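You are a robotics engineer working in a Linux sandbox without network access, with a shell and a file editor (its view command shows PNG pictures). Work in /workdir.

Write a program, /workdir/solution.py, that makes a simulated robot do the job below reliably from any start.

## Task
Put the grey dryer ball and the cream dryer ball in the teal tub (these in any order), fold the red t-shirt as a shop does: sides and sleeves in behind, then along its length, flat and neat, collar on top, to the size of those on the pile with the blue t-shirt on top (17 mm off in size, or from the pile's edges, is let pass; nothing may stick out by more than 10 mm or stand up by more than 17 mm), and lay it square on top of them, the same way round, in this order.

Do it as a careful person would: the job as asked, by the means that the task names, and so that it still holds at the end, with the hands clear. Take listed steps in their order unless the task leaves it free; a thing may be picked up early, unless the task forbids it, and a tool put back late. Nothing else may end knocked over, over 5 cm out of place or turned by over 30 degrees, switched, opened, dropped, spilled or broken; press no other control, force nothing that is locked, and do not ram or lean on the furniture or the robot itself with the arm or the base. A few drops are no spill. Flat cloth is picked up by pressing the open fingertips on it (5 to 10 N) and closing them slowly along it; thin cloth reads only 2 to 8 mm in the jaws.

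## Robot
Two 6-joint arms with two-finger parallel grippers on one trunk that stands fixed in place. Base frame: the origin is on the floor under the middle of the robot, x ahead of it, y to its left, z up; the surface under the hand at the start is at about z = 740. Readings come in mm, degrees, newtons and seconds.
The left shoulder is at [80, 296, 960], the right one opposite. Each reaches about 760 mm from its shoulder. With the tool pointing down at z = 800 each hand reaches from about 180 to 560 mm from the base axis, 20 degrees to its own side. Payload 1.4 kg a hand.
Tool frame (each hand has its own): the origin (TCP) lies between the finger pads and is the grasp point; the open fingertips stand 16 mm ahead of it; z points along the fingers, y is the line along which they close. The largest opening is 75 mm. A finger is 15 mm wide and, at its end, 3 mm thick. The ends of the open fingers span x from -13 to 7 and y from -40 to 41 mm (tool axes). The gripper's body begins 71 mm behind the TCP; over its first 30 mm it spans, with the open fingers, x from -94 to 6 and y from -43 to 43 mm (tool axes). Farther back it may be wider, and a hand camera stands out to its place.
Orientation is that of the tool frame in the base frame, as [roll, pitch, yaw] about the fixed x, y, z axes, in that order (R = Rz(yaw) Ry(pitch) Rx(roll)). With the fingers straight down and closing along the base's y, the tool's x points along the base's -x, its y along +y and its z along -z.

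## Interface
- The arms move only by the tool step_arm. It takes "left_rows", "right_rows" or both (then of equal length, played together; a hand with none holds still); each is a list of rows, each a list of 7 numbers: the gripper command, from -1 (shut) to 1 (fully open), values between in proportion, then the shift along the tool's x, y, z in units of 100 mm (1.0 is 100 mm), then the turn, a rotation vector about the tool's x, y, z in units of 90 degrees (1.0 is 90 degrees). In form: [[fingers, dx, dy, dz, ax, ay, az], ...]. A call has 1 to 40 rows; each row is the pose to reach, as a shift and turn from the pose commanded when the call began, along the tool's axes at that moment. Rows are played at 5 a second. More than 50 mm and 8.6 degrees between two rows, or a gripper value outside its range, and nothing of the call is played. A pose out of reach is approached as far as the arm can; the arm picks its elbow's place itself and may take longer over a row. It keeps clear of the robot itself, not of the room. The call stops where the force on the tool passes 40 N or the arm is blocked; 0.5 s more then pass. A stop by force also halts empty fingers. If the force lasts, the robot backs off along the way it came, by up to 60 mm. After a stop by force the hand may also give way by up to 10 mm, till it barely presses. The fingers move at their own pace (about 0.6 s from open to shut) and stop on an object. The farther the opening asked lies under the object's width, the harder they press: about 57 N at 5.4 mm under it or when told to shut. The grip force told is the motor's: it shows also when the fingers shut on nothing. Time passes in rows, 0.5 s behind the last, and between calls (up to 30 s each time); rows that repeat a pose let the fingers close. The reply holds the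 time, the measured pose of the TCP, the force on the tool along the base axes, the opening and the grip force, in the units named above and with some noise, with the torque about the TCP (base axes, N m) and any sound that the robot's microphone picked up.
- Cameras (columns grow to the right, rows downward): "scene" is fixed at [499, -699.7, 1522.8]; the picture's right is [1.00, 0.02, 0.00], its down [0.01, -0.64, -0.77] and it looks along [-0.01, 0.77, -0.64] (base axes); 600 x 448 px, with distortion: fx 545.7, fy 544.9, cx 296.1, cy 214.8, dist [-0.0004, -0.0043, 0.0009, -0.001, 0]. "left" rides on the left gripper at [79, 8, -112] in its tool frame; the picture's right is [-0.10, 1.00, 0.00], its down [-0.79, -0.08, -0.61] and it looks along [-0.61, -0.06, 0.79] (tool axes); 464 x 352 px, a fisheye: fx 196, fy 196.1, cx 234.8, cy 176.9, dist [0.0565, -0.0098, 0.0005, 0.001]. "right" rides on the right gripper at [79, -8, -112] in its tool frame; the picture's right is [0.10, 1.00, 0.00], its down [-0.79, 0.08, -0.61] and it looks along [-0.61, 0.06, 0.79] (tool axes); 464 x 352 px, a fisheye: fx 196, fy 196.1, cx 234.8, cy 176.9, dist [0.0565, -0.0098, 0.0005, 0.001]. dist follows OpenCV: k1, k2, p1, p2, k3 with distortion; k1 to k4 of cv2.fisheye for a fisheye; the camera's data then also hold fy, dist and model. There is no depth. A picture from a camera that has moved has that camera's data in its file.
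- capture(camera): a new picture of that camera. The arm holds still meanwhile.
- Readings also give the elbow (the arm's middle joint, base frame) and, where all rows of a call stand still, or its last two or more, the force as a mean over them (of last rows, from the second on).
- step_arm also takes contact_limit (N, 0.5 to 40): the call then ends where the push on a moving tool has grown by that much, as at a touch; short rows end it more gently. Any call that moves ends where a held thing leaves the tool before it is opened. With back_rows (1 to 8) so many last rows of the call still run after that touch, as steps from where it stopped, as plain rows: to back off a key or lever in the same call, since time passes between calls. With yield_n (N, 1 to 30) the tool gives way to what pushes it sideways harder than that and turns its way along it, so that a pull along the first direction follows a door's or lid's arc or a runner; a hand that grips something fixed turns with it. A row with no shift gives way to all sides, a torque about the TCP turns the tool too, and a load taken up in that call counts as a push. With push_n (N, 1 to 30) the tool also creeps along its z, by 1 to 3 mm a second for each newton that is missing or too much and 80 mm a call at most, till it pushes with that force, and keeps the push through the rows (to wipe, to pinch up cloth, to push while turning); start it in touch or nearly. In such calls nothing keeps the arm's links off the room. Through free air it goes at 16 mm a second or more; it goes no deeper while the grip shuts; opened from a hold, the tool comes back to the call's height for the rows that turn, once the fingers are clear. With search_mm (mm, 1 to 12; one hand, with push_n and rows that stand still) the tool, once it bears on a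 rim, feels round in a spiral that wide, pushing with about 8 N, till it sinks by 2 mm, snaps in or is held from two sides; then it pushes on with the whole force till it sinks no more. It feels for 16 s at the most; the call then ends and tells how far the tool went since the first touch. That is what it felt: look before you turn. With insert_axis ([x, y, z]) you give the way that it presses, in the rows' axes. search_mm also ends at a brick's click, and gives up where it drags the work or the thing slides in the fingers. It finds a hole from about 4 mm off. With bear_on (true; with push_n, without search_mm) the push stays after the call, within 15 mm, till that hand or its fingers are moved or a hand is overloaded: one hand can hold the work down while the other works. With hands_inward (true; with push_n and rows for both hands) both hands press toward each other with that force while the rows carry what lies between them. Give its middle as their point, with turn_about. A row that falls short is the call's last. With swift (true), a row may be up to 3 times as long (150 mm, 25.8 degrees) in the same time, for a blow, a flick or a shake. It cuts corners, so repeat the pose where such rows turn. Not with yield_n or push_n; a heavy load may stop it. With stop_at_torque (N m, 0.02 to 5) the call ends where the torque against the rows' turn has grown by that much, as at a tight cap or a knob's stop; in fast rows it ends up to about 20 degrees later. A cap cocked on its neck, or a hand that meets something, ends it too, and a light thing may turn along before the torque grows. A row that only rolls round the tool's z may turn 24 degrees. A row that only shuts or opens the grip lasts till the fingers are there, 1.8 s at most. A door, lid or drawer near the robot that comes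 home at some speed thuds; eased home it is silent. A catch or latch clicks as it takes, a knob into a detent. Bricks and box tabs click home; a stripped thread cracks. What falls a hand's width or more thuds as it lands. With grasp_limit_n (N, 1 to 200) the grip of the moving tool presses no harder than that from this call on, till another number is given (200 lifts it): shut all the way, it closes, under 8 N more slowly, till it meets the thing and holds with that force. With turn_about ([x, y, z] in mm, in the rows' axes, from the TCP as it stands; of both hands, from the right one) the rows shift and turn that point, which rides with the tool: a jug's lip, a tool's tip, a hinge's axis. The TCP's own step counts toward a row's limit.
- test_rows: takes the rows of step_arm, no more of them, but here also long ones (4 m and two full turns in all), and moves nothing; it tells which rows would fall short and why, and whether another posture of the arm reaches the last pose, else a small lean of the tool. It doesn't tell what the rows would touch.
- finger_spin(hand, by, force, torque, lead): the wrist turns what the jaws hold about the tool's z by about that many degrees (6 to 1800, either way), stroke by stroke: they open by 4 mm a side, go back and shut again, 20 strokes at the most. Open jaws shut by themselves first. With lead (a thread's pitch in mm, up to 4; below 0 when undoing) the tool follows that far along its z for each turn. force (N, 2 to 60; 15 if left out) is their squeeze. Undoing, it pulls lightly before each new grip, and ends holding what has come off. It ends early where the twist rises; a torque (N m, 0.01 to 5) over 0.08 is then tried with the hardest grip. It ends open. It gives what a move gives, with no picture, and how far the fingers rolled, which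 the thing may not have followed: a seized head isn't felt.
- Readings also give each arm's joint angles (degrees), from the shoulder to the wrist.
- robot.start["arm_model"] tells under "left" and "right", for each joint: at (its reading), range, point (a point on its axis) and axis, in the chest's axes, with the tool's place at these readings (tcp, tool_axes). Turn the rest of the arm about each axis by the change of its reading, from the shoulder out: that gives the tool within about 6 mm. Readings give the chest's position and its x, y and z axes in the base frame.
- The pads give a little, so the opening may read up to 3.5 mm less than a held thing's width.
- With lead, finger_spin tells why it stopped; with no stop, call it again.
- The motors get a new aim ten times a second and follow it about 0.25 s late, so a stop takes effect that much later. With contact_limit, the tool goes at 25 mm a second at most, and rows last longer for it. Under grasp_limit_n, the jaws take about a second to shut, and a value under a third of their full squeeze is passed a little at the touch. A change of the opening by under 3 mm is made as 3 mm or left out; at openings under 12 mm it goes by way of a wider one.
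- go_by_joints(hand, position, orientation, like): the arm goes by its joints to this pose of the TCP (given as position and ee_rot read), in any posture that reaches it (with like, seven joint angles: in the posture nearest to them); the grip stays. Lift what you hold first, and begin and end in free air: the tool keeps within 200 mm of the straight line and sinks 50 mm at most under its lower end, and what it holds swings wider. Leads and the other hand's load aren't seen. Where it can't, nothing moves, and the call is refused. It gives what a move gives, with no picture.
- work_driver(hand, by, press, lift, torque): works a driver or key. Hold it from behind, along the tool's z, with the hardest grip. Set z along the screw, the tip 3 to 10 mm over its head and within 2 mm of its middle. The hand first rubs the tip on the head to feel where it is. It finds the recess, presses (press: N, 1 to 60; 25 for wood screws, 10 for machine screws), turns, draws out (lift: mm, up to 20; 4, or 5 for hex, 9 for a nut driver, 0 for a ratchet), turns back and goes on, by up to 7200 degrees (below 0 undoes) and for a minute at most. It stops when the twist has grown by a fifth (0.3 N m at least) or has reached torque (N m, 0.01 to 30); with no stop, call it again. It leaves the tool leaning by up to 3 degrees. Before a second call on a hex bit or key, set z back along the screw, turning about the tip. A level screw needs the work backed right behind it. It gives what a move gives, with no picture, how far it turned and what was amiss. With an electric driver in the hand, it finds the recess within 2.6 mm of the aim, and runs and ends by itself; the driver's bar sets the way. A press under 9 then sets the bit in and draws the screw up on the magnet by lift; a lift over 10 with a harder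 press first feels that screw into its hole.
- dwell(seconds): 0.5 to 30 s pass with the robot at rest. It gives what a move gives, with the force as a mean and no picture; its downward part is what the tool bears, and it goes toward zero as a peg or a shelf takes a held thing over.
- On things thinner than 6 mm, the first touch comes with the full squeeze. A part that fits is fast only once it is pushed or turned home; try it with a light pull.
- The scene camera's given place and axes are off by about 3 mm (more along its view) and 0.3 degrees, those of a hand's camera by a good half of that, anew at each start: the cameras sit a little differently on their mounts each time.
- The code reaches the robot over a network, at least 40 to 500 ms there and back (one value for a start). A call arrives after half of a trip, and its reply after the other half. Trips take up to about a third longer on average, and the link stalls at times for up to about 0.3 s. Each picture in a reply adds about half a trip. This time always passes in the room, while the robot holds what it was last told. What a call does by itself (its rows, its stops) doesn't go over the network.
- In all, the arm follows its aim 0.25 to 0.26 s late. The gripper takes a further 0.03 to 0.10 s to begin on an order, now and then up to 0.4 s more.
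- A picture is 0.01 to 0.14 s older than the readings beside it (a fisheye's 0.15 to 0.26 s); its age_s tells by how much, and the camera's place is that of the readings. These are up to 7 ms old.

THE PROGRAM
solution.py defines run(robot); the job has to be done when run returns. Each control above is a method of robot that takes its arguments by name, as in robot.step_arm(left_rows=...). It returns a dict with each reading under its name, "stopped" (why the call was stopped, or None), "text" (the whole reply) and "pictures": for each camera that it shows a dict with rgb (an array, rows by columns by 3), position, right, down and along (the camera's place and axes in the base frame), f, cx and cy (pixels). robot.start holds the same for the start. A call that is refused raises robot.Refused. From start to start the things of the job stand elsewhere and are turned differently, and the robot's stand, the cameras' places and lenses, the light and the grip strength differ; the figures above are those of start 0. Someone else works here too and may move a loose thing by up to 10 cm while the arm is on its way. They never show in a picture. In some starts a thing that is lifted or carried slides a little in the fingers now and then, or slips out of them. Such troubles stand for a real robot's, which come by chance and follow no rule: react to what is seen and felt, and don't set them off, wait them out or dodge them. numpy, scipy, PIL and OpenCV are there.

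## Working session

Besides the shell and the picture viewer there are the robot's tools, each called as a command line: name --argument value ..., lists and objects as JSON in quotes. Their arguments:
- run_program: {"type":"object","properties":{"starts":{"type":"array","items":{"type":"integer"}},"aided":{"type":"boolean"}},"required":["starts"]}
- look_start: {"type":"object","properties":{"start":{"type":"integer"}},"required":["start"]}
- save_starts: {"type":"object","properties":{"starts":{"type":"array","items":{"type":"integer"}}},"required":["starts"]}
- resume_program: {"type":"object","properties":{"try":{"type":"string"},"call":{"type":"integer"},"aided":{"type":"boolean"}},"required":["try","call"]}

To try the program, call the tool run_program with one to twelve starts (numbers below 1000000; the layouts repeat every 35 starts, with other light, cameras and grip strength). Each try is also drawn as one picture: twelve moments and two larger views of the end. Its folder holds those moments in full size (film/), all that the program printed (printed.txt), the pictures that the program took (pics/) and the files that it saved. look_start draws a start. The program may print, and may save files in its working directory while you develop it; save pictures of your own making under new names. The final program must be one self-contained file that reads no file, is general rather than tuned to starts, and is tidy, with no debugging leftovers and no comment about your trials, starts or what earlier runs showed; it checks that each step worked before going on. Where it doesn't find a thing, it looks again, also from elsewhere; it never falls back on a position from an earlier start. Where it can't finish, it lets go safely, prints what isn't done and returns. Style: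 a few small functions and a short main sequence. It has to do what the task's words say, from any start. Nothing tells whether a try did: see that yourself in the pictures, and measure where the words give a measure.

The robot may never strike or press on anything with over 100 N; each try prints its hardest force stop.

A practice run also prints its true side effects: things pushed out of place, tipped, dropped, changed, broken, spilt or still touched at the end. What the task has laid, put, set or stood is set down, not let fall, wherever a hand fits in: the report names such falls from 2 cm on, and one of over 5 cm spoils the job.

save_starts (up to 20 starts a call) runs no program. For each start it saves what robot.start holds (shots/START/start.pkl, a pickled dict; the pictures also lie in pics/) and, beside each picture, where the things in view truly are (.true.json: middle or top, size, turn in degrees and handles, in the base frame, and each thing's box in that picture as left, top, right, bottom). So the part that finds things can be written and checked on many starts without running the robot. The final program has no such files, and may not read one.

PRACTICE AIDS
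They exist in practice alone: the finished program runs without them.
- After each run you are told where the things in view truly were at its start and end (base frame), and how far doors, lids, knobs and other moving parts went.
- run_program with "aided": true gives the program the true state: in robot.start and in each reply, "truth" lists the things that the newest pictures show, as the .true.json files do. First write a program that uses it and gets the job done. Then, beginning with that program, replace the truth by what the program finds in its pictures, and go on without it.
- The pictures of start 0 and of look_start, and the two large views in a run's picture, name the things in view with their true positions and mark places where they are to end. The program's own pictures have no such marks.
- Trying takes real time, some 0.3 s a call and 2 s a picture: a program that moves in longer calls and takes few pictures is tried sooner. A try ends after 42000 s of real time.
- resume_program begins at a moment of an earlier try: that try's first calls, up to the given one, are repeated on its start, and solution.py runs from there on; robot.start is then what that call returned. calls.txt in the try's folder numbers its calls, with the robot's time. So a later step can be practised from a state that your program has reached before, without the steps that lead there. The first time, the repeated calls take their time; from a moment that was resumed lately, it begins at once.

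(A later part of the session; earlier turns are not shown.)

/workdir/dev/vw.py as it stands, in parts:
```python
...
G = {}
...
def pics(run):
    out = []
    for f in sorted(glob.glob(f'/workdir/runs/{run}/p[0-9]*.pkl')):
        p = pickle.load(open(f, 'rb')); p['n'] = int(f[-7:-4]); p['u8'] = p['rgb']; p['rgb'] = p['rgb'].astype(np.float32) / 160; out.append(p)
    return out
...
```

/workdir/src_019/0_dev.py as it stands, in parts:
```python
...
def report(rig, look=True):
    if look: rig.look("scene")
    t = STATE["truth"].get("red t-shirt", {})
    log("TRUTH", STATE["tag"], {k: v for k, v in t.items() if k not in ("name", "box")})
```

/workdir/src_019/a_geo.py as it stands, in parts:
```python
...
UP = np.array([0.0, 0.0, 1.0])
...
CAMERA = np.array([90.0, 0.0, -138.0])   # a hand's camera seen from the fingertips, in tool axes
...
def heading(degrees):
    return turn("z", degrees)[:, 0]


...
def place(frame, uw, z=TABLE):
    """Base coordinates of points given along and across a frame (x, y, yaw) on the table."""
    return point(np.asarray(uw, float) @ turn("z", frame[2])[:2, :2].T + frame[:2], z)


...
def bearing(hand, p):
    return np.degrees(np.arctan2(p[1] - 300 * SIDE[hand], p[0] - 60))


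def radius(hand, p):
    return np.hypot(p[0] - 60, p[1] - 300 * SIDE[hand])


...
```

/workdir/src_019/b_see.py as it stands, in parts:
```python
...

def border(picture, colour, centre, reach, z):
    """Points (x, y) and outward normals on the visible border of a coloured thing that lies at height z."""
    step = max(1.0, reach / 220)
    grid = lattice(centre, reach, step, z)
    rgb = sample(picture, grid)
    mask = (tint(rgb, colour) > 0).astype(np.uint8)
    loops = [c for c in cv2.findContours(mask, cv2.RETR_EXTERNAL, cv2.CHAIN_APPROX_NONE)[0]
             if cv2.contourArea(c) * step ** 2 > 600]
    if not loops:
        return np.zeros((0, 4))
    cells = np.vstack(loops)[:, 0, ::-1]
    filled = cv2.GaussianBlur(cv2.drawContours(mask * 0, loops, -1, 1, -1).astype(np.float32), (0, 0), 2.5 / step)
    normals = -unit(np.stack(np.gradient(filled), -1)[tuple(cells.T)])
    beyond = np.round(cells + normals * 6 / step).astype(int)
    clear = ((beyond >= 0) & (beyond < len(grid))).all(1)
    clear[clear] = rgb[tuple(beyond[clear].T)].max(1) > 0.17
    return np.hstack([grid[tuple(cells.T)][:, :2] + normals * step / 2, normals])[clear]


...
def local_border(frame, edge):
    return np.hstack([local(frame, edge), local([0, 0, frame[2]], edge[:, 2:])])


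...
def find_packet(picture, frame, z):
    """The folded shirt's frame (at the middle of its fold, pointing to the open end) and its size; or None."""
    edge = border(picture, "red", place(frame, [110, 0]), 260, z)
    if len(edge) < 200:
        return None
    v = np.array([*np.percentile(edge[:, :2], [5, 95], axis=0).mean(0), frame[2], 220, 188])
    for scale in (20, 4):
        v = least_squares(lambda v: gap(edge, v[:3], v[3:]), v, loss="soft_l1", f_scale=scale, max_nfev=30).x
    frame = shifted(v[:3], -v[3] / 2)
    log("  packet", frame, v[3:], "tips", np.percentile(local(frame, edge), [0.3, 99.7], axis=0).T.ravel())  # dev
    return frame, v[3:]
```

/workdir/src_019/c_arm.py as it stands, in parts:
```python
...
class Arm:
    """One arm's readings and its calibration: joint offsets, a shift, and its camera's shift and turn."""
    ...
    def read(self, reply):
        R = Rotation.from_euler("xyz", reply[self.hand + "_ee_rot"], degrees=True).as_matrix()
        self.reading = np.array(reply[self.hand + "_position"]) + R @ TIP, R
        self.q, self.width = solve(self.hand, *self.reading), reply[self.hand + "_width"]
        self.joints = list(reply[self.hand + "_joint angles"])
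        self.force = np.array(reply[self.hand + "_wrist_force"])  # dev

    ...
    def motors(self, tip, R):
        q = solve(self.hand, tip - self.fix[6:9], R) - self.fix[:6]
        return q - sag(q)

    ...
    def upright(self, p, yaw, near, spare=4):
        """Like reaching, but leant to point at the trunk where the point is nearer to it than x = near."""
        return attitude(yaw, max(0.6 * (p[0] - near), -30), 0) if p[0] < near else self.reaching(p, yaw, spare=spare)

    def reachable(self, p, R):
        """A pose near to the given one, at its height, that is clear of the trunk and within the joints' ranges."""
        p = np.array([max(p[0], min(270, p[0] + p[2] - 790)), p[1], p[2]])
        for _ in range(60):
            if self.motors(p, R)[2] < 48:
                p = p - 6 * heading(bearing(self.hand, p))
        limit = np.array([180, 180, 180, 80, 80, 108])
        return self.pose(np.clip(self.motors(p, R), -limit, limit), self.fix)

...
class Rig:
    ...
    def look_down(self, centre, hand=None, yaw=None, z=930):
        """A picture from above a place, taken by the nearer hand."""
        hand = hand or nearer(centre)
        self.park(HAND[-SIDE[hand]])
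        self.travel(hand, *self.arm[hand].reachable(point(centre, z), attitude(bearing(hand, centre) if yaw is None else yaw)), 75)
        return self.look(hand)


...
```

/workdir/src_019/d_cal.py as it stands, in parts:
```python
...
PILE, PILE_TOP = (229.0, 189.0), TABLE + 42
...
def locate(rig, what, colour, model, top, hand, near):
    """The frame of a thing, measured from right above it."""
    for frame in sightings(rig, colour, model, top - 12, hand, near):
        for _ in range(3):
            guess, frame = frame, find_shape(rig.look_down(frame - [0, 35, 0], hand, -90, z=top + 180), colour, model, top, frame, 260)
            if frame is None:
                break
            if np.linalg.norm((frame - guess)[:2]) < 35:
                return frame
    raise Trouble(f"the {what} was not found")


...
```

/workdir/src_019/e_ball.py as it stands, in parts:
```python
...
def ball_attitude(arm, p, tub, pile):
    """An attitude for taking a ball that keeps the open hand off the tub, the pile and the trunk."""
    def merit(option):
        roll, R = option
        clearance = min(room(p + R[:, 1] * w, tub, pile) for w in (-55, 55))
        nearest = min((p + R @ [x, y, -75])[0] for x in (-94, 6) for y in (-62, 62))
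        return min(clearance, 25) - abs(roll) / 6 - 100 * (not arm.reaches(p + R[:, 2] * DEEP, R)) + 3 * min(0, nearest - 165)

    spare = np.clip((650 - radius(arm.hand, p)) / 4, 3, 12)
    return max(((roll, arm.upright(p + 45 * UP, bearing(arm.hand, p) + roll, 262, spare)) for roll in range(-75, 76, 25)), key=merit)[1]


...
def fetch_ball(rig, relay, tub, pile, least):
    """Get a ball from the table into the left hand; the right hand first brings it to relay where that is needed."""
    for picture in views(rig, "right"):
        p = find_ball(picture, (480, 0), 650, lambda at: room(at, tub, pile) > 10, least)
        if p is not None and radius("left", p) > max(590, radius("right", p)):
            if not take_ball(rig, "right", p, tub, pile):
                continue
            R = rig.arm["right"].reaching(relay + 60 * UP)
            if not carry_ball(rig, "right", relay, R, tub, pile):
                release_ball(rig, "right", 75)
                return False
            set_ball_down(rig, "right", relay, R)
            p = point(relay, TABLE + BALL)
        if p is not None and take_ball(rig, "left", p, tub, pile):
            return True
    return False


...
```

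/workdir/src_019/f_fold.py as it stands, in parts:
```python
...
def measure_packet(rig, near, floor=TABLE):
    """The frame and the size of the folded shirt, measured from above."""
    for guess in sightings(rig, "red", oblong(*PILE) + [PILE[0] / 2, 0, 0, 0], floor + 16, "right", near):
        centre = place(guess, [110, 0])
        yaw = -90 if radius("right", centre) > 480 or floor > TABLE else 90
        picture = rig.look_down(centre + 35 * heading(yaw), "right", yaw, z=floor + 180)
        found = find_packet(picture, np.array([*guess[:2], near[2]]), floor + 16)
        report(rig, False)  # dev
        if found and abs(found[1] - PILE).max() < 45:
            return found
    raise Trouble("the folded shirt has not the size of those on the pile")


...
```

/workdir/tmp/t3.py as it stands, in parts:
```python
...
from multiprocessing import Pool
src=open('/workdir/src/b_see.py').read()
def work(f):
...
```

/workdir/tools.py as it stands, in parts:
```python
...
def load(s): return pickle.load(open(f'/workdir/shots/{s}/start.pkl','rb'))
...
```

View /workdir/v/a.png

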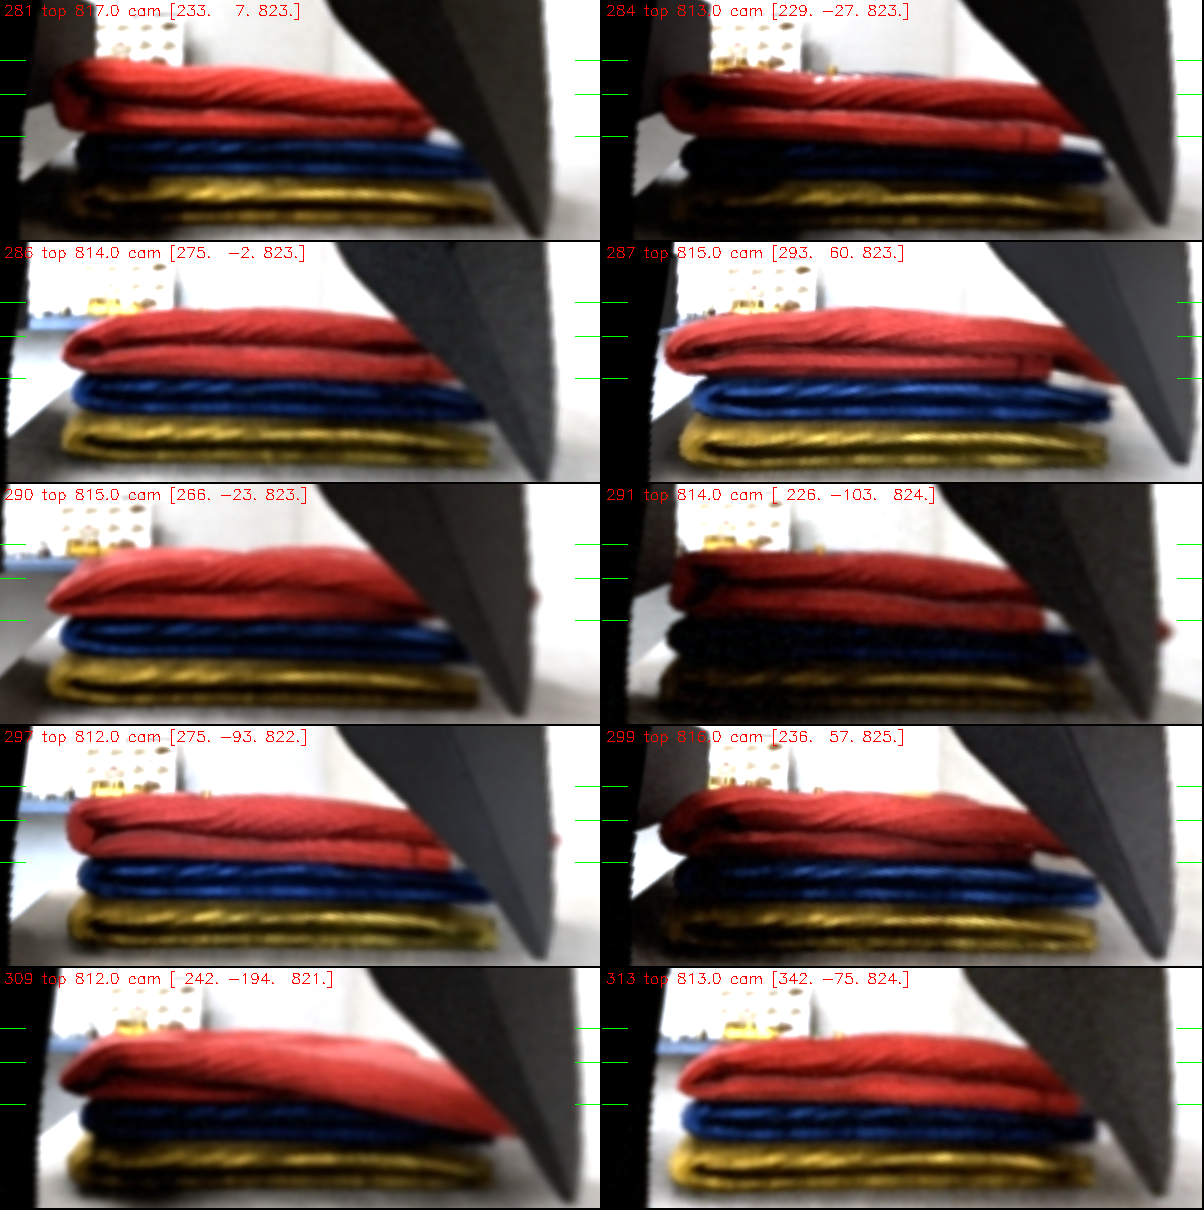

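```bash
cd /workdir && cat > tmp/l2.py <<'E'
import sys, pickle, numpy as np
sys.path.insert(0,'/workdir/dev')
from vw import G, pics
globals().update({k:v for k,v in G.items() if not k.startswith('__')})
np.set_printoptions(precision=1, suppress=True, linewidth=200)
st=pickle.load(open('/workdir/shots/0/start.pkl','rb'))
arm=Arm('right',st)
for r in (400,450,500,550,600,620,640,655,670,690,710):
    p=np.array([60+r,-300,765.5]); out=[]
    for name,R in (('old',arm.upright(p+45*UP,0,262,np.clip((650-r)/4,3,12))),('new',arm.upright(p+45*UP+[20,0,0],0,262,10))):
        g=p+R[:,2]*8
        out.append(f"{name} lean {np.degrees(np.arccos(-R[2,2])):.0f} q2 grip {arm.motors(g,R)[2]:.0f} +12 {arm.motors(g+[12,0,0],R)[2]:.0f} lift {arm.motors(g+36*UP,R)[2]:.0f} cam {(g+R@CAMERA)[2]-740:.0f}")
    print(r,' | '.join(out))
E
python tmp/l2.py; grep "^FIX" runs/019_start280/log.txt; grep -n "camfloor" dev/fake2.py | head; grep -B3 -A3 "OUT OF RANGE" runs/017_start258/log.txt | cut -c1-180 | head -40
```

```text
400 old lean 0 q2 grip 83 +12 78 lift 81 cam 156 | new lean 0 q2 grip 83 +12 78 lift 81 cam 156
450 old lean 0 q2 grip 60 +12 53 lift 57 cam 156 | new lean 2 q2 grip 65 +12 58 lift 62 cam 152
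500 old lean 10 q2 grip 57 +12 49 lift 53 cam 138 | new lean 14 q2 grip 66 +12 60 lift 63 cam 130
550 old lean 20 q2 grip 53 +12 44 lift 49 cam 117 | new lean 24 q2 grip 63 +12 56 lift 60 cam 108
600 old lean 32 q2 grip 54 +12 45 lift 51 cam 88 | new lean 36 q2 grip 64 +12 57 lift 62 cam 78
620 old lean 34 q2 grip 46 +12 34 lift 42 cam 83 | new lean 40 q2 grip 61 +12 54 lift 60 cam 67
640 old lean 38 q2 grip 42 +12 28 lift 39 cam 73 | new lean 44 q2 grip 59 +12 51 lift 57 cam 56
655 old lean 42 q2 grip 43 +12 29 lift 41 cam 62 | new lean 48 q2 grip 58 +12 51 lift 57 cam 46
670 old lean 46 q2 grip 43 +12 29 lift 41 cam 51 | new lean 52 q2 grip 57 +12 49 lift 57 cam 35
690 old lean 50 q2 grip 36 +12 14 lift 35 cam 40 | new lean 56 q2 grip 52 +12 43 lift 52 cam 24
710 old lean 56 q2 grip 35 +12 14 lift 35 cam 24 | new lean 0 q2 grip 14 +12 14 lift 14 cam 156
FIX {'left': [0.259, 0.576, -0.265, 1.103, -0.694, -1.273, 3.484, 5.735, 2.416, 0.715, -0.485, -0.527, -0.43, -0.526, 0.041], 'right': [-0.194, -0.068, -0.174, -4.422, -0.698, -2.693, -23.273, 0.845, 2.003, -0.587, 1.011, 0.728, 0.029, -0.454, -0.124]}
47:            if cam[2] - 19 - floor < 0: note((tag, h[0], 'camfloor'), cam[2] - 19 - floor)
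[90.0|249] travel/play l at [270.1 449.9 961.5] err [ 0.1 -0.1  1.5] rot [-0.1  0.2 -0. ] F [1.5 0.6 0.1] w 75.0
  pic 28 scene views balls
  ball [ 190.5 -246.   765.5] 0.69
  OUT OF RANGE left [ 200.9 -185.1  830.2] [-69.6  72.8  20.2  86.8  -0.  -70.2]
  OUT OF RANGE left [ 195.7 -215.5  825.3] [-71.2  77.2  13.6  88.9  -0.  -71.8]
  OUT OF RANGE left [ 190.5 -246.   820.5] [-72.6  78.3  13.6  87.9  -0.  -73.3]
[96.3|266] travel/play l at [ 176.5 -201.   812.2] err [-14.   45.   -8.3] rot [-0.6  0.   0. ] F [-0.5  1.5  0.4] w 75.0
  pic 29 left take_ball balls
  ball None 0.58
  OUT OF RANGE left [ 195.7 -215.5  825.3] [-71.2  77.2  13.6  88.9  -0.  -71.8]
  OUT OF RANGE left [ 200.9 -185.1  830.2] [-69.6  72.8  20.2  86.8  -0.  -70.2]
[102.1|282] travel/play l at [269.1 451.4 956.8] err [-0.9  1.4 -3.2] rot [0.1 0.2 0.1] F [3.8 1.7 1.2] w 75.0
[105.2|289] travel/play r at [ 353.6 -148.1  968.2] err [-0.9 -0.3 -1. ] rot [ 0.   0.2 -0. ] F [-6.6 -4.  -3.3] w 75.0
  pic 30 right views balls
--
[134.3|395] travel/play l at [270.3 449.6 959.1] err [ 0.3 -0.4 -0.9] rot [-0.   0.1 -0. ] F [3.3 1.9 1. ] w 75.0
  pic 35 scene views balls
  ball [ 191.  -240.   765.5] 0.68
  OUT OF RANGE left [ 202.4 -183.   830.2] [-69.3  70.6  24.6  84.5  -0.  -70.2]
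  OUT OF RANGE left [ 196.7 -211.5  825.3] [-70.9  77.1  13.6  89.   -0.  -71.8]
  OUT OF RANGE left [ 191.  -240.   820.5] [-72.4  78.2  13.6  88.   -0.  -73.3]
[140.6|418] travel/play l at [ 178.7 -198.9  807.3] err [-12.3  41.1 -13.2] rot [-0.2  0.1  0.2] F [ 1.7 -4.2 -0.8] w 75.0
  pic 36 left take_ball balls
  ball None 0.58
  OUT OF RANGE left [ 196.7 -211.5  825.3] [-70.9  77.1  13.6  89.   -0.  -71.8]
  OUT OF RANGE left [ 202.4 -183.   830.2] [-69.3  70.6  24.6  84.5  -0.  -70.2]
[146.3|438] travel/play l at [269.2 447.9 959.1] err [-0.8 -2.1 -0.9] rot [ 0.   0.4 -0.1] F [0.5 1.4 0.7] w 75.0
[149.4|447] travel/play r at [ 351.7 -147.2  968.2] err [-2.8  0.5 -1. ] rot [0.1 0.3 0.2] F [-4.1 -2.5 -2. ] w 75.0
  pic 37 right views balls
```

```bash
cd /workdir && cat > tmp/sd.py <<'E'
import sys, glob, numpy as np
sys.path.insert(0,'/workdir/dev')
from vw import G, pics
globals().update({k:v for k,v in G.items() if not k.startswith('__')})
np.set_printoptions(precision=0, suppress=True, linewidth=200)
for d in sorted(glob.glob('/workdir/runs/01[79]_start*')):
    out=[]
    for p in pics(d.split('/')[-1]):
        if p['tag']!='measure_packet' or not p['truth']: continue
        t=p['truth']['red t-shirt']; c=np.array(t['centre']); z=798 if c[2]>775 else 756
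        fr=np.array([c[0]-110,c[1],0.])
        f=find_packet(p,fr,z)
        if not f: out.append('none'); continue
        edge=local_border(f[0],border(p,'red',place(fr,[110,0]),260,z))
        n=[(edge[:,2:]@v>0.8).sum() for v in ([-1,0],[1,0],[0,1],[0,-1])]
        out.append(str(np.array(n)))
    print(d[-12:],' '.join(out))
E
python tmp/sd.py
```

```text
017_start247 [121 140 115 187] [146 144 181 187] [ 69 144 180 175] [ 70 147 178 174] [ 69 144 177 176] [ 70 144 177 179] [ 71 142 177 184]
017_start248 [144 137 185 185] [141 140 183 177] [137 137 185 172] [132 139 186 175] [132 147 187 180] [130 147 185 182] [130 147 185 181]
017_start249 [143 139 182 184] [143 140  94 183] [ 64 140 174 182] [ 62 142 157 185] [ 67 142 171 181]
017_start250 [123 141 129 189] [150 141 181 193] [  4 136  81 187] [  3 136 122 185] [  2 141 125 184] [  3 134 128 182] [  2 132 129 181]
017_start253 [145 137 190 182] [146 132 188 183] [ 12 134 155 176] [  8 132 124 174] [ 34 134 180 175] [ 43 135 177 177]
017_start254 [136 141 116 170] [143 136 174 166] [106 137 172 160] [ 73 137 174 159] [ 66 141 176 160]
017_start257 [127 144 122 182] [142 141 178 178] [140 135 186 170] [137 139 187 174] [138 150 187 172] [138 150 186 174] [138 149 186 176]
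017_start258 [158 125 132 179] [160 120 172 177] [154 141 179 180] [151 141 178 181] [152 139 178 172]
017_start260 [141 144 114 200] [144 140 192 191] [137 138  46 182] [138 139  55 183] [137 139  48 184] [137 139  46 186] [137 137  31 187]
017_start261 [135 139 140 179] [142 137 172 177] [ 84 144 174 177] [ 78 146 172 175] [ 79 145 176 175]
017_start266 [148 142  93 183] [149 138 172 160] [141 139 175 172] [141 140 174 170]
017_start271 [143 138 114 186] [156 141 179 165] [146 149 181 180] [146 151 180 180]
019_start280 
019_start281 [130 140  83 182] [148 136 183 179] [ 37 146 178 178] [ 35 144 166 178]
019_start284 [145 140  70 183] [144 146 177 182] [ 51 149  92 178] [ 49 151 149 178] [ 58 147 170 177]
019_start286 [126 128  90 184] [152 134 177 182] [120 137 172 175] [124 140 170 174]
019_start287 [134 133 121 177] [145 134 180 176] [137 145 180 179] [136 141 180 178]
019_start290 [141 135  86 176] [156 133 174 173] [110 143 176 170] [ 99 147 178 172] [100 146 180 172]
019_start291 [139 135  69 173] [156 138 177 176] [127 141 114 171] [124 144 177 171]
019_start294 [145 134  92 185] [144 129 181 143] [134 126   0 176] [132 133   2 175] [128 105   0 181] [127  99   0 182]
019_start297 [142 128 105 172] [151 133 173 169] [139 137 184 174] [136 138 182 174]
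019_start299 [113 133 105 181] [139 136 181 181] [  6 143 181 182] [  2 142 180 182]
019_start309 [154 133  50 184] [157 144 173 135] [147 149 174 183] [145 149 174 181]
019_start313 [117 135 103 171] [154 136 179 133] [145 151 170 170] [143 149 171 168]
```

```bash
cd /workdir && python - <<'E'
import re
def sub(f,a,b,n=1):
    s=open(f).read(); assert s.count(a)>=1,(f,a); open(f,'w').write(s.replace(a,b) if n==0 else s.replace(a,b,n))
sub('src/e_ball.py','''    spare = np.clip((650 - radius(arm.hand, p)) / 4, 3, 12)
    return max(((roll, arm.upright(p + 45 * UP, bearing(arm.hand, p) + roll, 262, spare)) for roll in range(-75, 76, 25)), key=merit)[1]''',
'''    out = bearing(arm.hand, p)
    return max(((roll, arm.upright(p + 45 * UP + 8 * heading(out), out + roll, 270, 10)) for roll in range(-75, 76, 25)), key=merit)[1]''')
sub('src/e_ball.py','radius("left", p) > max(590, radius("right", p))','radius("left", p) > max(min(590, p[0] + 230), radius("right", p))')
sub('src/c_arm.py','limit = np.array([180, 180, 180, 80, 80, 108])','limit = np.array([180, 180, 180, 83, 80, 108])')
sub('src/d_cal.py','frame - [0, 35, 0]','frame - [0, 30, 0]')
sub('src/b_see.py','''    return frame, v[3:]
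''','''    across = local_border(frame, edge)[:, 3]
    return (frame, v[3:]) if min((across > 0.8).sum(), (across < -0.8).sum()) > 25 else None
''')
sub('src/f_fold.py','''        picture = rig.look_down(centre + 35 * heading(yaw), "right", yaw, z=floor + 180)
        found = find_packet(picture, np.array([*guess[:2], near[2]]), floor + 16)
        report(rig, False)  # dev
        if found and abs(found[1] - PILE).max() < 45:
            return found
''','''        for ahead in (30, -5):
            picture = rig.look_down(centre + ahead * heading(yaw), "right", yaw, z=floor + 180)
            found = find_packet(picture, np.array([*guess[:2], near[2]]), floor + 16)
            report(rig, False)  # dev
            if found and abs(found[1] - PILE).max() < 45:
                return found
''')
E
cat build.sh; cat dev/fake2.py; cat > tmp/sd2.py <<'E'
import sys, glob, numpy as np
sys.path.insert(0,'/workdir/dev')
from vw import G, pics
np.set_printoptions(precision=0, suppress=True, linewidth=200)
src=open('/workdir/src/b_see.py').read()
for d in sorted(glob.glob('/workdir/runs/01[79]_start*')):
    P=[p for p in pics(d.split('/')[-1]) if p['tag']=='measure_packet' and p['truth']]
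    if not P: continue
    p=P[-1]; out=[]
    for thr in (0.17,0.08,0.03):
        exec(src.replace('> 0.17',f'> {thr}'),G)
        t=p['truth']['red t-shirt']; c=np.array(t['centre']); z=798
        fr=np.array([c[0]-110,c[1],0.])
        f=G['find_packet'](p,fr,z)
        if not f: out.append('none'); continue
        edge=G['local_border'](f[0],G['border'](p,'red',G['place'](fr,[110,0]),260,z))
        n=[(edge[:,2:]@v>0.8).sum() for v in ([-1,0],[1,0],[0,1],[0,-1])]
        out.append(f"{np.array(n)} {f[0]-fr} {f[1]}")
    print(d[-12:],' | '.join(out))
E
python tmp/sd2.py
```

```text
#!/bin/sh
cd /workdir/src && cat 0_dev.py 1_var.py a_geo.py b_see.py c_arm.py d_cal.py e_ball.py f_fold.py g_run.py > ../solution.py
"""Kinematic dry run with the perception replaced by the expected values."""
import sys, os, numpy as np
sys.path.insert(0, '/workdir'); sys.path.insert(0, '/workdir/dev')
import tools
from fake import Fake, Ro
CALLS = []
class F2(Fake):
    def reply(s):
        r = super().reply(); r['left_joint angles'] = r['right_joint angles'] = [0] * 7
        fr = sys._getframe()
        while fr and fr.f_code.co_name != 'play': fr = fr.f_back
        if fr and fr.f_back.f_code.co_name == 'pinch':
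            for h, path in fr.f_locals['paths'].items():
                arm = fr.f_locals['self'].arm[h]; tip, R = s.G['chain'](h, arm.motors(*path[-1][:2]))[:2]
                r[h + '_position'] = (tip - R @ s.G['TIP']).tolist(); r[h + '_ee_rot'] = Ro.from_matrix(R).as_euler('xyz', degrees=True).tolist()
        for h in s.p:
            if s.w[h] < 1: r[h + '_width'] = 48 if s.G['STATE']['tag'] == 'balls' else 3
        return r
    def step_arm(s, **k):
        n = len(s.trace); before = (dict(s.p), dict(s.R), dict(s.w)); r = super().step_arm(**k)
        CALLS.append((s.k, s.G['STATE']['tag'], [before[:2]] + [t[1:] for t in s.trace[n:]], min(before[2]['left'], s.w['left']), min(before[2]['right'], s.w['right'])))
        s.tags += [s.G['STATE']['tag']] * (len(s.trace) - n); s.ws += [dict(s.w)] * (len(s.trace) - n)
        return r
def box(P, X=156, Z0=798, Z1=855):
    dx = P[..., 0] - X; dz = np.maximum(P[..., 2] - Z1, Z0 - P[..., 2]); dy = abs(P[..., 1]) - 430
    d = np.stack([dx, dy, dz], -1)
    return np.linalg.norm(np.maximum(d, 0), axis=-1) + np.minimum(d.max(-1), 0)
def check(G, f, T):
    worst = {}; where = {}
    def note(key, v):
        if int(v) < worst.get(key, 1e9): worst[key] = int(v); where[key] = (round(t, 1), {h: (p[h] + R[h] @ G['TIP']).round().tolist() for h in p})
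    for (t, p, R), tag in zip(f.trace, f.tags):
        S = {}
        for h in p:
            tip = p[h] + R[h] @ G['TIP']; q = G['solve'](h, tip, R[h]); _, _, P, _ = G['chain'](h, q)
            body = p[h] + R[h] @ [-44, 0, -90]; cam = p[h] + R[h] @ [87, -9 * G['SIDE'][h], -122]
            S[h] = np.vstack([np.linspace(a, b, 12) for a, b in ((P[1], P[2]), (P[2], P[3]), (P[3], P[4]), (P[4], body), (body, tip), (body, cam))])
            B = p[h] + np.array([[x, y, z] for x in (-94, -44, 6) for y in (-50, 0, 50) for z in (-71, -100)] + [[-10, y, z] for y in (-60, 60) for z in (-30, -50)]) @ R[h].T
            S[h + 'B'] = B
            d = min(box(cam) - 19, box(B).min())
            if d < 8: note((tag, h[0], 'plate'), d)
            floor = 740
            for name, size, top in (('teal tub', (160, 100), 785), ('folded blue t-shirt', (229, 189), 782)):
                if (abs(tip[:2] - T[name]['centre'][:2]) < np.array(size) / 2 + 25).all() and tip[2] < top + 25: note((tag, h[0], 'tip ' + name[:4]), tip[2] - top)
            for name, size, top in (('teal tub', (160, 100), 785), ('folded blue t-shirt', (229, 189), 782)):
                if name in T and (abs(cam[:2] - T[name]['centre'][:2]) < np.array(size) / 2 + 19).all(): floor = top
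            if cam[2] - 19 - floor < 0: note((tag, h[0], 'camfloor'), cam[2] - 19 - floor)
        D = np.linalg.norm(S['left'][:, None] - S['right'][None], axis=2); i, j = np.unravel_index(D.argmin(), D.shape)
        names = 'upper fore wrist hand finger cam'.split()
        if D.min() < 135: note((tag, names[i // 12], names[j // 12]), D.min())
        d = np.linalg.norm(S['leftB'][:, None] - S['rightB'][None], axis=2).min()
        if d < 60: note((tag, 'bodies'), d)
    print('   ', worst)
    if 'WHERE' in os.environ:
        for key in worst:
            if os.environ['WHERE'] in key: print('      ', key, worst[key], where[key])
def main(k):
    os.makedirs('/workdir/tmp/f', exist_ok=True); os.chdir('/workdir/tmp/f'); G = {}
    exec(open('/workdir/solution.py').read(), G)
    if 'SOFT' not in os.environ: G['STIFFNESS'] = G['STIFFNESS'] * 1e3
    T = tools.truth(k); T.setdefault('folded blue t-shirt', dict(centre=[335, -480, 771], yaw=-90))
    oc = np.array(T['red t-shirt']['own_corners'])
    f = F2(k); f.k = k; f.G = G; f.tags = []; f.ws = []
    G['keep'] = lambda *a: None; G['develop'] = lambda p: dict(rgb=np.zeros((2, 2, 3)), position=np.array([0., 0, 1000])); G['hide_gripper'] = lambda *a: None; G['sample'] = lambda p, g: np.zeros(g.shape); G['Arm'].camera = lambda s, p, fix: p
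    G['find_flat_shirt'] = lambda *p: np.array([*oc[:2, :2].mean(0), 0])
    def adjust(rig, shots, frame):
        rng = np.random.default_rng(k + int(os.environ.get('SEED', 0)))
        if 'SEED' in os.environ:
            for arm in rig.arm.values():
                arm.fix[:6] = rng.normal(size=6) * [0.8, 0.5, 0.6, 2.2, 2, 2]
                home = G['solve'](arm.hand, [300, 300 * G['SIDE'][arm.hand], 940], G['attitude']())
                arm.fix[6:9] = G['chain'](arm.hand, home)[0] - arm.pose(home, arm.fix)[0] + rng.normal(size=3) * 4
                arm.settle()
        return frame, 0
    G['adjust'] = adjust
    G['border'] = lambda *a: np.zeros((50, 4)); G['best_fit'] = G['fit'] = lambda e, poly, frame, *a, **k: (np.array(frame, float), 999)
    def oblong(p, colour, *a):
        t = T['teal tub' if colour == 'teal' else 'folded blue t-shirt']; return np.array([*t['centre'][:2], t['yaw'] + 90.])
    G['find_shape'] = oblong
    mp = G['measure_packet']; G['find_packet'] = lambda *a: (0, np.array([220, 188]))
    G['measure_packet'] = lambda rig, frame, *a: (mp(rig, frame, *a), (np.array(frame, float), np.array([218, 188])))[1]
    balls = [np.array([*T[c + ' dryer ball']['centre'][:2], 765.5]) for c in ('grey', 'cream')]; n = [0]
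    def find_ball(p, centre, reach, admit, least=0):
        return balls.pop(0) if reach > 500 else np.array(centre, float)
    G['find_ball'] = find_ball
    def inside(p, tub):
        n[0] += 1; return [G['place'](tub, [38, 0])] * (n[0] - 1)
    G['balls_in_tub'] = inside
    if os.path.exists('/workdir/dev/fake_patch.py'): exec(open('/workdir/dev/fake_patch.py').read(), dict(G=G, T=T, np=np))
    G['run'](f); print(k, 'time', round(f.t)); check(G, f, T)
    tag = ''; seen = {}
    for l in open('log.txt'):
        if l.startswith('=='): tag = l[3:].split('[')[0]
        if 'OUT' in l or 'TROUBLE' in l or l.startswith(('  swing', '  slant', '  back', '  tilt')):
            seen[tag, l[:22]] = seen.get((tag, l[:22]), 0) + 1
            if seen[tag, l[:22]] <= 1: print('   ', tag, l.strip())
for k in sys.argv[1:]: main(int(k))
import pickle; pickle.dump(CALLS, open('/workdir/tmp/calls.pkl', 'wb'))
017_start247 [ 71 142 177 184] [-4.  2. -2.] [219. 182.] | [ 81 142 177 184] [-4.  2. -2.] [219. 182.] | [115 142 177 184] [-4.  2. -2.] [220. 182.]
017_start248 [130 147 185 181] [-1. -8.  1.] [226. 178.] | [130 147 185 181] [-1. -8.  1.] [226. 178.] | [130 147 185 181] [-1. -8.  1.] [226. 178.]
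017_start249 [ 67 142 171 181] [ 3. -9.  3.] [222. 183.] | [ 69 142 174 181] [ 3. -9.  3.] [222. 183.] | [ 72 142 174 181] [ 3. -9.  3.] [222. 183.]
017_start250 [  2 132 129 181] [ 8. -9.  5.] [215. 178.] | [  5 132 178 181] [ 6. -9.  5.] [216. 179.] | [ 23 132 178 181] [ 4. -9.  5.] [219. 179.]
017_start253 [ 43 135 177 177] [-2. -7.  3.] [214. 185.] | [ 46 136 180 177] [-2. -7.  3.] [215. 185.] | [ 52 136 180 177] [-3. -7.  3.] [215. 185.]
017_start254 [ 66 141 176 160] [ 6. -9.  1.] [211. 181.] | [138 140 176 160] [  4. -10.   2.] [213. 181.] | [138 140 176 160] [  4. -10.   2.] [213. 181.]
017_start257 [138 149 186 176] [-3. -7.  0.] [227. 179.] | [138 149 186 176] [-3. -7.  0.] [227. 179.] | [138 149 186 176] [-3. -7.  0.] [227. 179.]
017_start258 [152 139 178 172] [  0. -13.   3.] [220. 189.] | [152 139 178 172] [  0. -13.   3.] [220. 189.] | [152 139 178 172] [  0. -13.   3.] [220. 189.]
017_start260 [137 137  31 187] [ -7. -21.   4.] [228. 174.] | [137 137  31 187] [ -7. -21.   4.] [228. 174.] | [137 137  31 187] [ -7. -21.   4.] [228. 174.]
017_start261 [ 79 145 176 175] [ -4. -11.   3.] [220. 182.] | [107 145 176 175] [ -5. -11.   3.] [221. 182.] | [127 145 176 175] [ -5. -12.   3.] [222. 182.]
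017_start266 [141 140 174 170] [-2. -7.  0.] [210. 184.] | [141 140 174 170] [-2. -7.  0.] [210. 184.] | [141 140 174 170] [-2. -7.  0.] [210. 184.]
017_start271 [146 151 180 180] [-0. -1. -1.] [223. 190.] | [146 151 180 180] [-0. -1. -1.] [223. 190.] | [146 151 180 180] [-0. -1. -1.] [223. 190.]
019_start281 [ 35 144 166 178] [ 2. -4.  1.] [224. 186.] | [ 37 143 168 178] [ 2. -4.  1.] [225. 186.] | [ 41 143 168 178] [ 2. -4.  1.] [225. 186.]
019_start284 [ 58 147 170 177] [10. -6.  1.] [218. 187.] | [ 60 146 173 177] [10. -6.  1.] [218. 187.] | [ 65 146 173 177] [10. -6.  1.] [219. 187.]
019_start286 [124 140 170 174] [  0. -15.   3.] [222. 189.] | [144 140 170 174] [ -0. -15.   3.] [223. 189.] | [144 140 170 174] [ -0. -15.   3.] [223. 189.]
019_start287 [136 141 180 178] [ 6. -9.  1.] [225. 184.] | [136 141 180 178] [ 6. -9.  1.] [225. 184.] | [136 141 180 178] [ 6. -9.  1.] [225. 184.]
019_start290 [100 146 180 172] [ -4. -15.   3.] [224. 187.] | [150 146 179 172] [ -5. -15.   4.] [225. 187.] | [150 146 179 172] [ -5. -15.   4.] [225. 187.]
019_start291 [124 144 177 171] [ 0. -9.  3.] [215. 187.] | [142 143 177 171] [ -0. -10.   3.] [215. 187.] | [146 143 177 171] [ -0. -10.   3.] [215. 187.]
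019_start294 none | none | none
019_start297 [136 138 182 174] [  3. -12.   2.] [223. 186.] | [136 138 182 174] [  3. -12.   2.] [223. 186.] | [136 138 182 174] [  3. -12.   2.] [223. 186.]
019_start299 [  2 142 180 182] [ 4. -1. -0.] [217. 178.] | [ 25 142 180 182] [-2. -1. -0.] [224. 178.] | [ 71 142 180 182] [-4. -1. -0.] [225. 178.]
019_start309 [145 149 174 181] [ 5. -8.  2.] [218. 194.] | [145 149 174 181] [ 5. -8.  2.] [218. 194.] | [145 149 174 181] [ 5. -8.  2.] [218. 194.]
019_start313 [143 149 171 168] [ -2. -10.   1.] [213. 185.] | [143 149 171 168] [ -2. -10.   1.] [213. 185.] | [143 149 171 168] [ -2. -10.   1.] [213. 185.]
```

```bash
cd /workdir && python - <<'E'
def sub(f,a,b,n=1):
    s=open(f).read(); assert s.count(a)>=1,(f,a); open(f,'w').write(s.replace(a,b) if n==0 else s.replace(a,b,n))
sub('src/b_see.py','def border(picture, colour, centre, reach, z):\n    """Points (x, y) and outward normals on the visible border of a coloured thing that lies at height z."""',
 'def border(picture, colour, centre, reach, z, dark=0.17):\n    """Points (x, y) and outward normals on the border of a coloured thing at height z, where nothing dark hides it."""')
sub('src/b_see.py','.max(1) > 0.17','.max(1) > dark')
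sub('src/b_see.py','place(frame, [110, 0]), 260, z)','place(frame, [110, 0]), 260, z, dark=0.03)')
E
cat runs/*/log.txt | grep TEXT | sed 's/[0-9.-]\+/N/g' | cut -c1-200 | sort | uniq -c | sort -rn | head -40; for d in runs/01[4-9]*; do echo -n "$(basename $d):$(grep -c 'take_ball balls' $d/log.txt) "; done; echo; ls runs | wc -l; cat runs/*/printed.txt | sed 's/[0-9.-]\+/N/g' | cut -c1-160 | sort | uniq -c | sort -rn | head -20
```

```text
     22   TEXT travel/play ['right hand out of reach, approached as far as the arm can: row N (row N: the arm would meet the other arm; short by N mm and N degrees)']
     14   TEXT travel/play ["left hand out of reach, approached as far as the arm can: row N (row N: the arm would meet the robot's body; short by N mm and N degrees)"]
      9   TEXT fold ["right hand out of reach, approached as far as the arm can: row N (row N: the arm would meet the robot's body; short by N mm and N degrees)"]
      6   TEXT travel/play ['right hand out of reach, approached as far as the arm can: row N (row N: joint N at its end (N is at the shoulder); short by N mm and N degrees)']
      6   TEXT draw_onto/play ['right hand out of reach, approached as far as the arm can: row N (row N: joint N at its end (N is at the shoulder); short by N mm and N degrees)']
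      6   TEXT ["left hand out of reach, approached as far as the arm can: row N (row N: the arm would meet the robot's body; short by N mm and N degrees)"] ['stopped', 'text', 'left hand out of reach, approa
      5   TEXT pinch/play ['right hand out of reach, approached as far as the arm can: row N (row N: the arm would meet the other arm; short by N mm and N degrees)']
      5   TEXT fold ["left hand out of reach, approached as far as the arm can: row N (row N: the arm would meet the robot's body; short by N mm and N degrees)"]
      5   TEXT close ["right hand out of reach, approached as far as the arm can: row N (row N: the arm would meet the robot's body; short by N mm and N degrees)"]
      4   TEXT travel/play ["right hand out of reach, approached as far as the arm can: row N (row N: the arm would meet the robot's body; short by N mm and N degrees)"]
      4   TEXT take_ball/play ["left hand out of reach, approached as far as the arm can: row N (row N: the arm would meet the robot's body; short by N mm and N degrees)"]
      4   TEXT pinch/play ['right hand out of reach, approached as far as the arm can: row N (row N: joint N at its end (N is at the shoulder); short by N mm and N degrees)']
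      4   TEXT pinch/play ["right hand out of reach, approached as far as the arm can: row N (row N: the arm would meet the robot's body; short by N mm and N degrees)"]
      3   TEXT close ["left hand out of reach, approached as far as the arm can: row N (row N: the arm would meet the robot's body; short by N mm and N degrees)"]
      3   TEXT ['stops so far: N'] ['stopped', 'text', "left joints allow a turn about the tool's z of", "right joints allow a turn about the tool's z of", 'stops so far', 'truth', 'pictures']
      2   TEXT slide/play ['right hand out of reach, approached as far as the arm can: row N (row N: joint N at its end (N is at the shoulder); short by N mm and N degrees)']
      2   TEXT run/play ["left hand out of reach, approached as far as the arm can: row N (row N: the arm would meet the robot's body; short by N mm and N degrees)"]
      2   TEXT pinch/play ['stopped in row N (right hand): the force on the tool passed its limit at N N (the readings are from after the stop); the commanded pose is now the measured one']
      2   TEXT pinch/play ["left hand out of reach, approached as far as the arm can: row N (row N: the arm would meet the robot's body; short by N mm and N degrees)"]
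      2   TEXT go/play ["stopped in row N (left hand): the force on the tool changed by as much as was asked; the commanded pose now lies on the row's line, as far along as the tool got"]
      1   TEXT travel/play ['left hand out of reach, approached as far as the arm can: row N (row N: the arm would meet the other arm; short by N mm and N degrees)']
      1   TEXT take_ball/play ['stopped in row N (right hand): the held thing left the tool; the commanded pose is now the measured one']
      1   TEXT slide/play ["right hand out of reach, approached as far as the arm can: row N (row N: the arm would meet the robot's body; short by N mm and N degrees)"]
      1   TEXT slide ['left hand out of reach, approached as far as the arm can: row N (row N: the arm would meet the other arm; short by N mm and N degrees)']
      1   TEXT release_ball/play ["left hand out of reach, approached as far as the arm can: row N (row N: the arm would meet the robot's body; short by N mm and N degrees)"]
      1   TEXT pat/play ["right hand out of reach, approached as far as the arm can: row N (row N: the arm would meet the robot's body; short by N mm and N degrees)"]
      1   TEXT hover ['left hand out of reach, approached as far as the arm can: row N (row N: the arm would meet the other arm; short by N mm and N degrees)']
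      1   TEXT fold_side/play ['stopped in row N (left hand): the held thing left the tool; the commanded pose is now the measured one']
      1   TEXT fold_side/play ["right hand out of reach, approached as far as the arm can: row N (row N: the arm would meet the robot's body; short by N mm and N degrees)"]
      1   TEXT fold ['stopped in row N (right hand): the held thing left the tool; the commanded pose is now the measured one']
      1   TEXT carry/play ['stopped in row N (right hand): the held thing left the tool; the commanded pose is now the measured one']
      1   TEXT ['the left forearm leant on something, up to N N', 'stops so far: N', 'stopped in row N (right hand): the arm was blocked (upper arm on the other arm); the commanded pose is now the measured on
      1   TEXT ['right hand out of reach, approached as far as the arm can: row N (row N: joint N at its end (N is at the shoulder); short by N mm and N degrees)'] ['stopped', 'text', 'right hand out of reach
014_start140:4 014_start141:3 014_start146:3 014_start147:3 014_start154:3 014_start157:4 014_start160:4 014_start162:3 014_start167:4 014_start169:3 014_start173:3 014_start174:3 015_start177:3 015_start178:3 015_start179:3 015_start180:3 015_start183:3 015_start184:3 015_start187:3 015_start188:3 015_start190:3 015_start191:3 015_start196:3 015_start201:3 016_start210:3 016_start211:3 016_start216:3 016_start217:3 016_start220:4 016_start221:3 016_start224:3 016_start227:3 016_start228:4 016_start229:3 016_start230:3 016_start239:3 017_start247:3 017_start248:3 017_start249:5 017_start250:3 017_start253:3 017_start254:3 017_start257:4 017_start258:5 017_start260:3 017_start261:3 017_start266:3 017_start271:3 018_start249:0 018_start39:0 019_start280:5 019_start281:3 019_start284:3 019_start286:3 019_start287:5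 019_start290:3 019_start291:3 019_start294:3 019_start297:3 019_start299:3 019_start309:5 019_start313:3 
129
     14 Stopped because the folded shirt does not match the pile's edgesN Not done: the shirt square on the pileN
     12 [N  N  N  N   N    N ] N
      9 [N N N N  N  N ] N
      9 [N N N N  N   N ] N
      9 [N  N N  N  N   N ] N
      9 [N   N  N   N   N   N ] N
      7 [N|N] go right at [ N N  N] err [N N  N] rot [N  N N] F [ N  N N] w N gf N stop None
      6 [N  N N N  N  N ] N
      6 [N  N N  N   N   N ] N
      6 [N  N  N N  N  N ] N
      6 [N  N  N  N  N   N ] N
      6 [N  N  N  N   N   N ] N
      6 [N  N   N  N   N    N ] N
      6 [N   N  N  N   N  N ] N
      6 [N   N   N  N   N    N ] N
      6 [ N  N N  N  N    N ] N
      5 right_wrist_force: [N, N, N]
      5 right_width: N
      5 right_position: [N, N, N]
      5 right_joint angles: [N, N, N, N, N, N, N]
```

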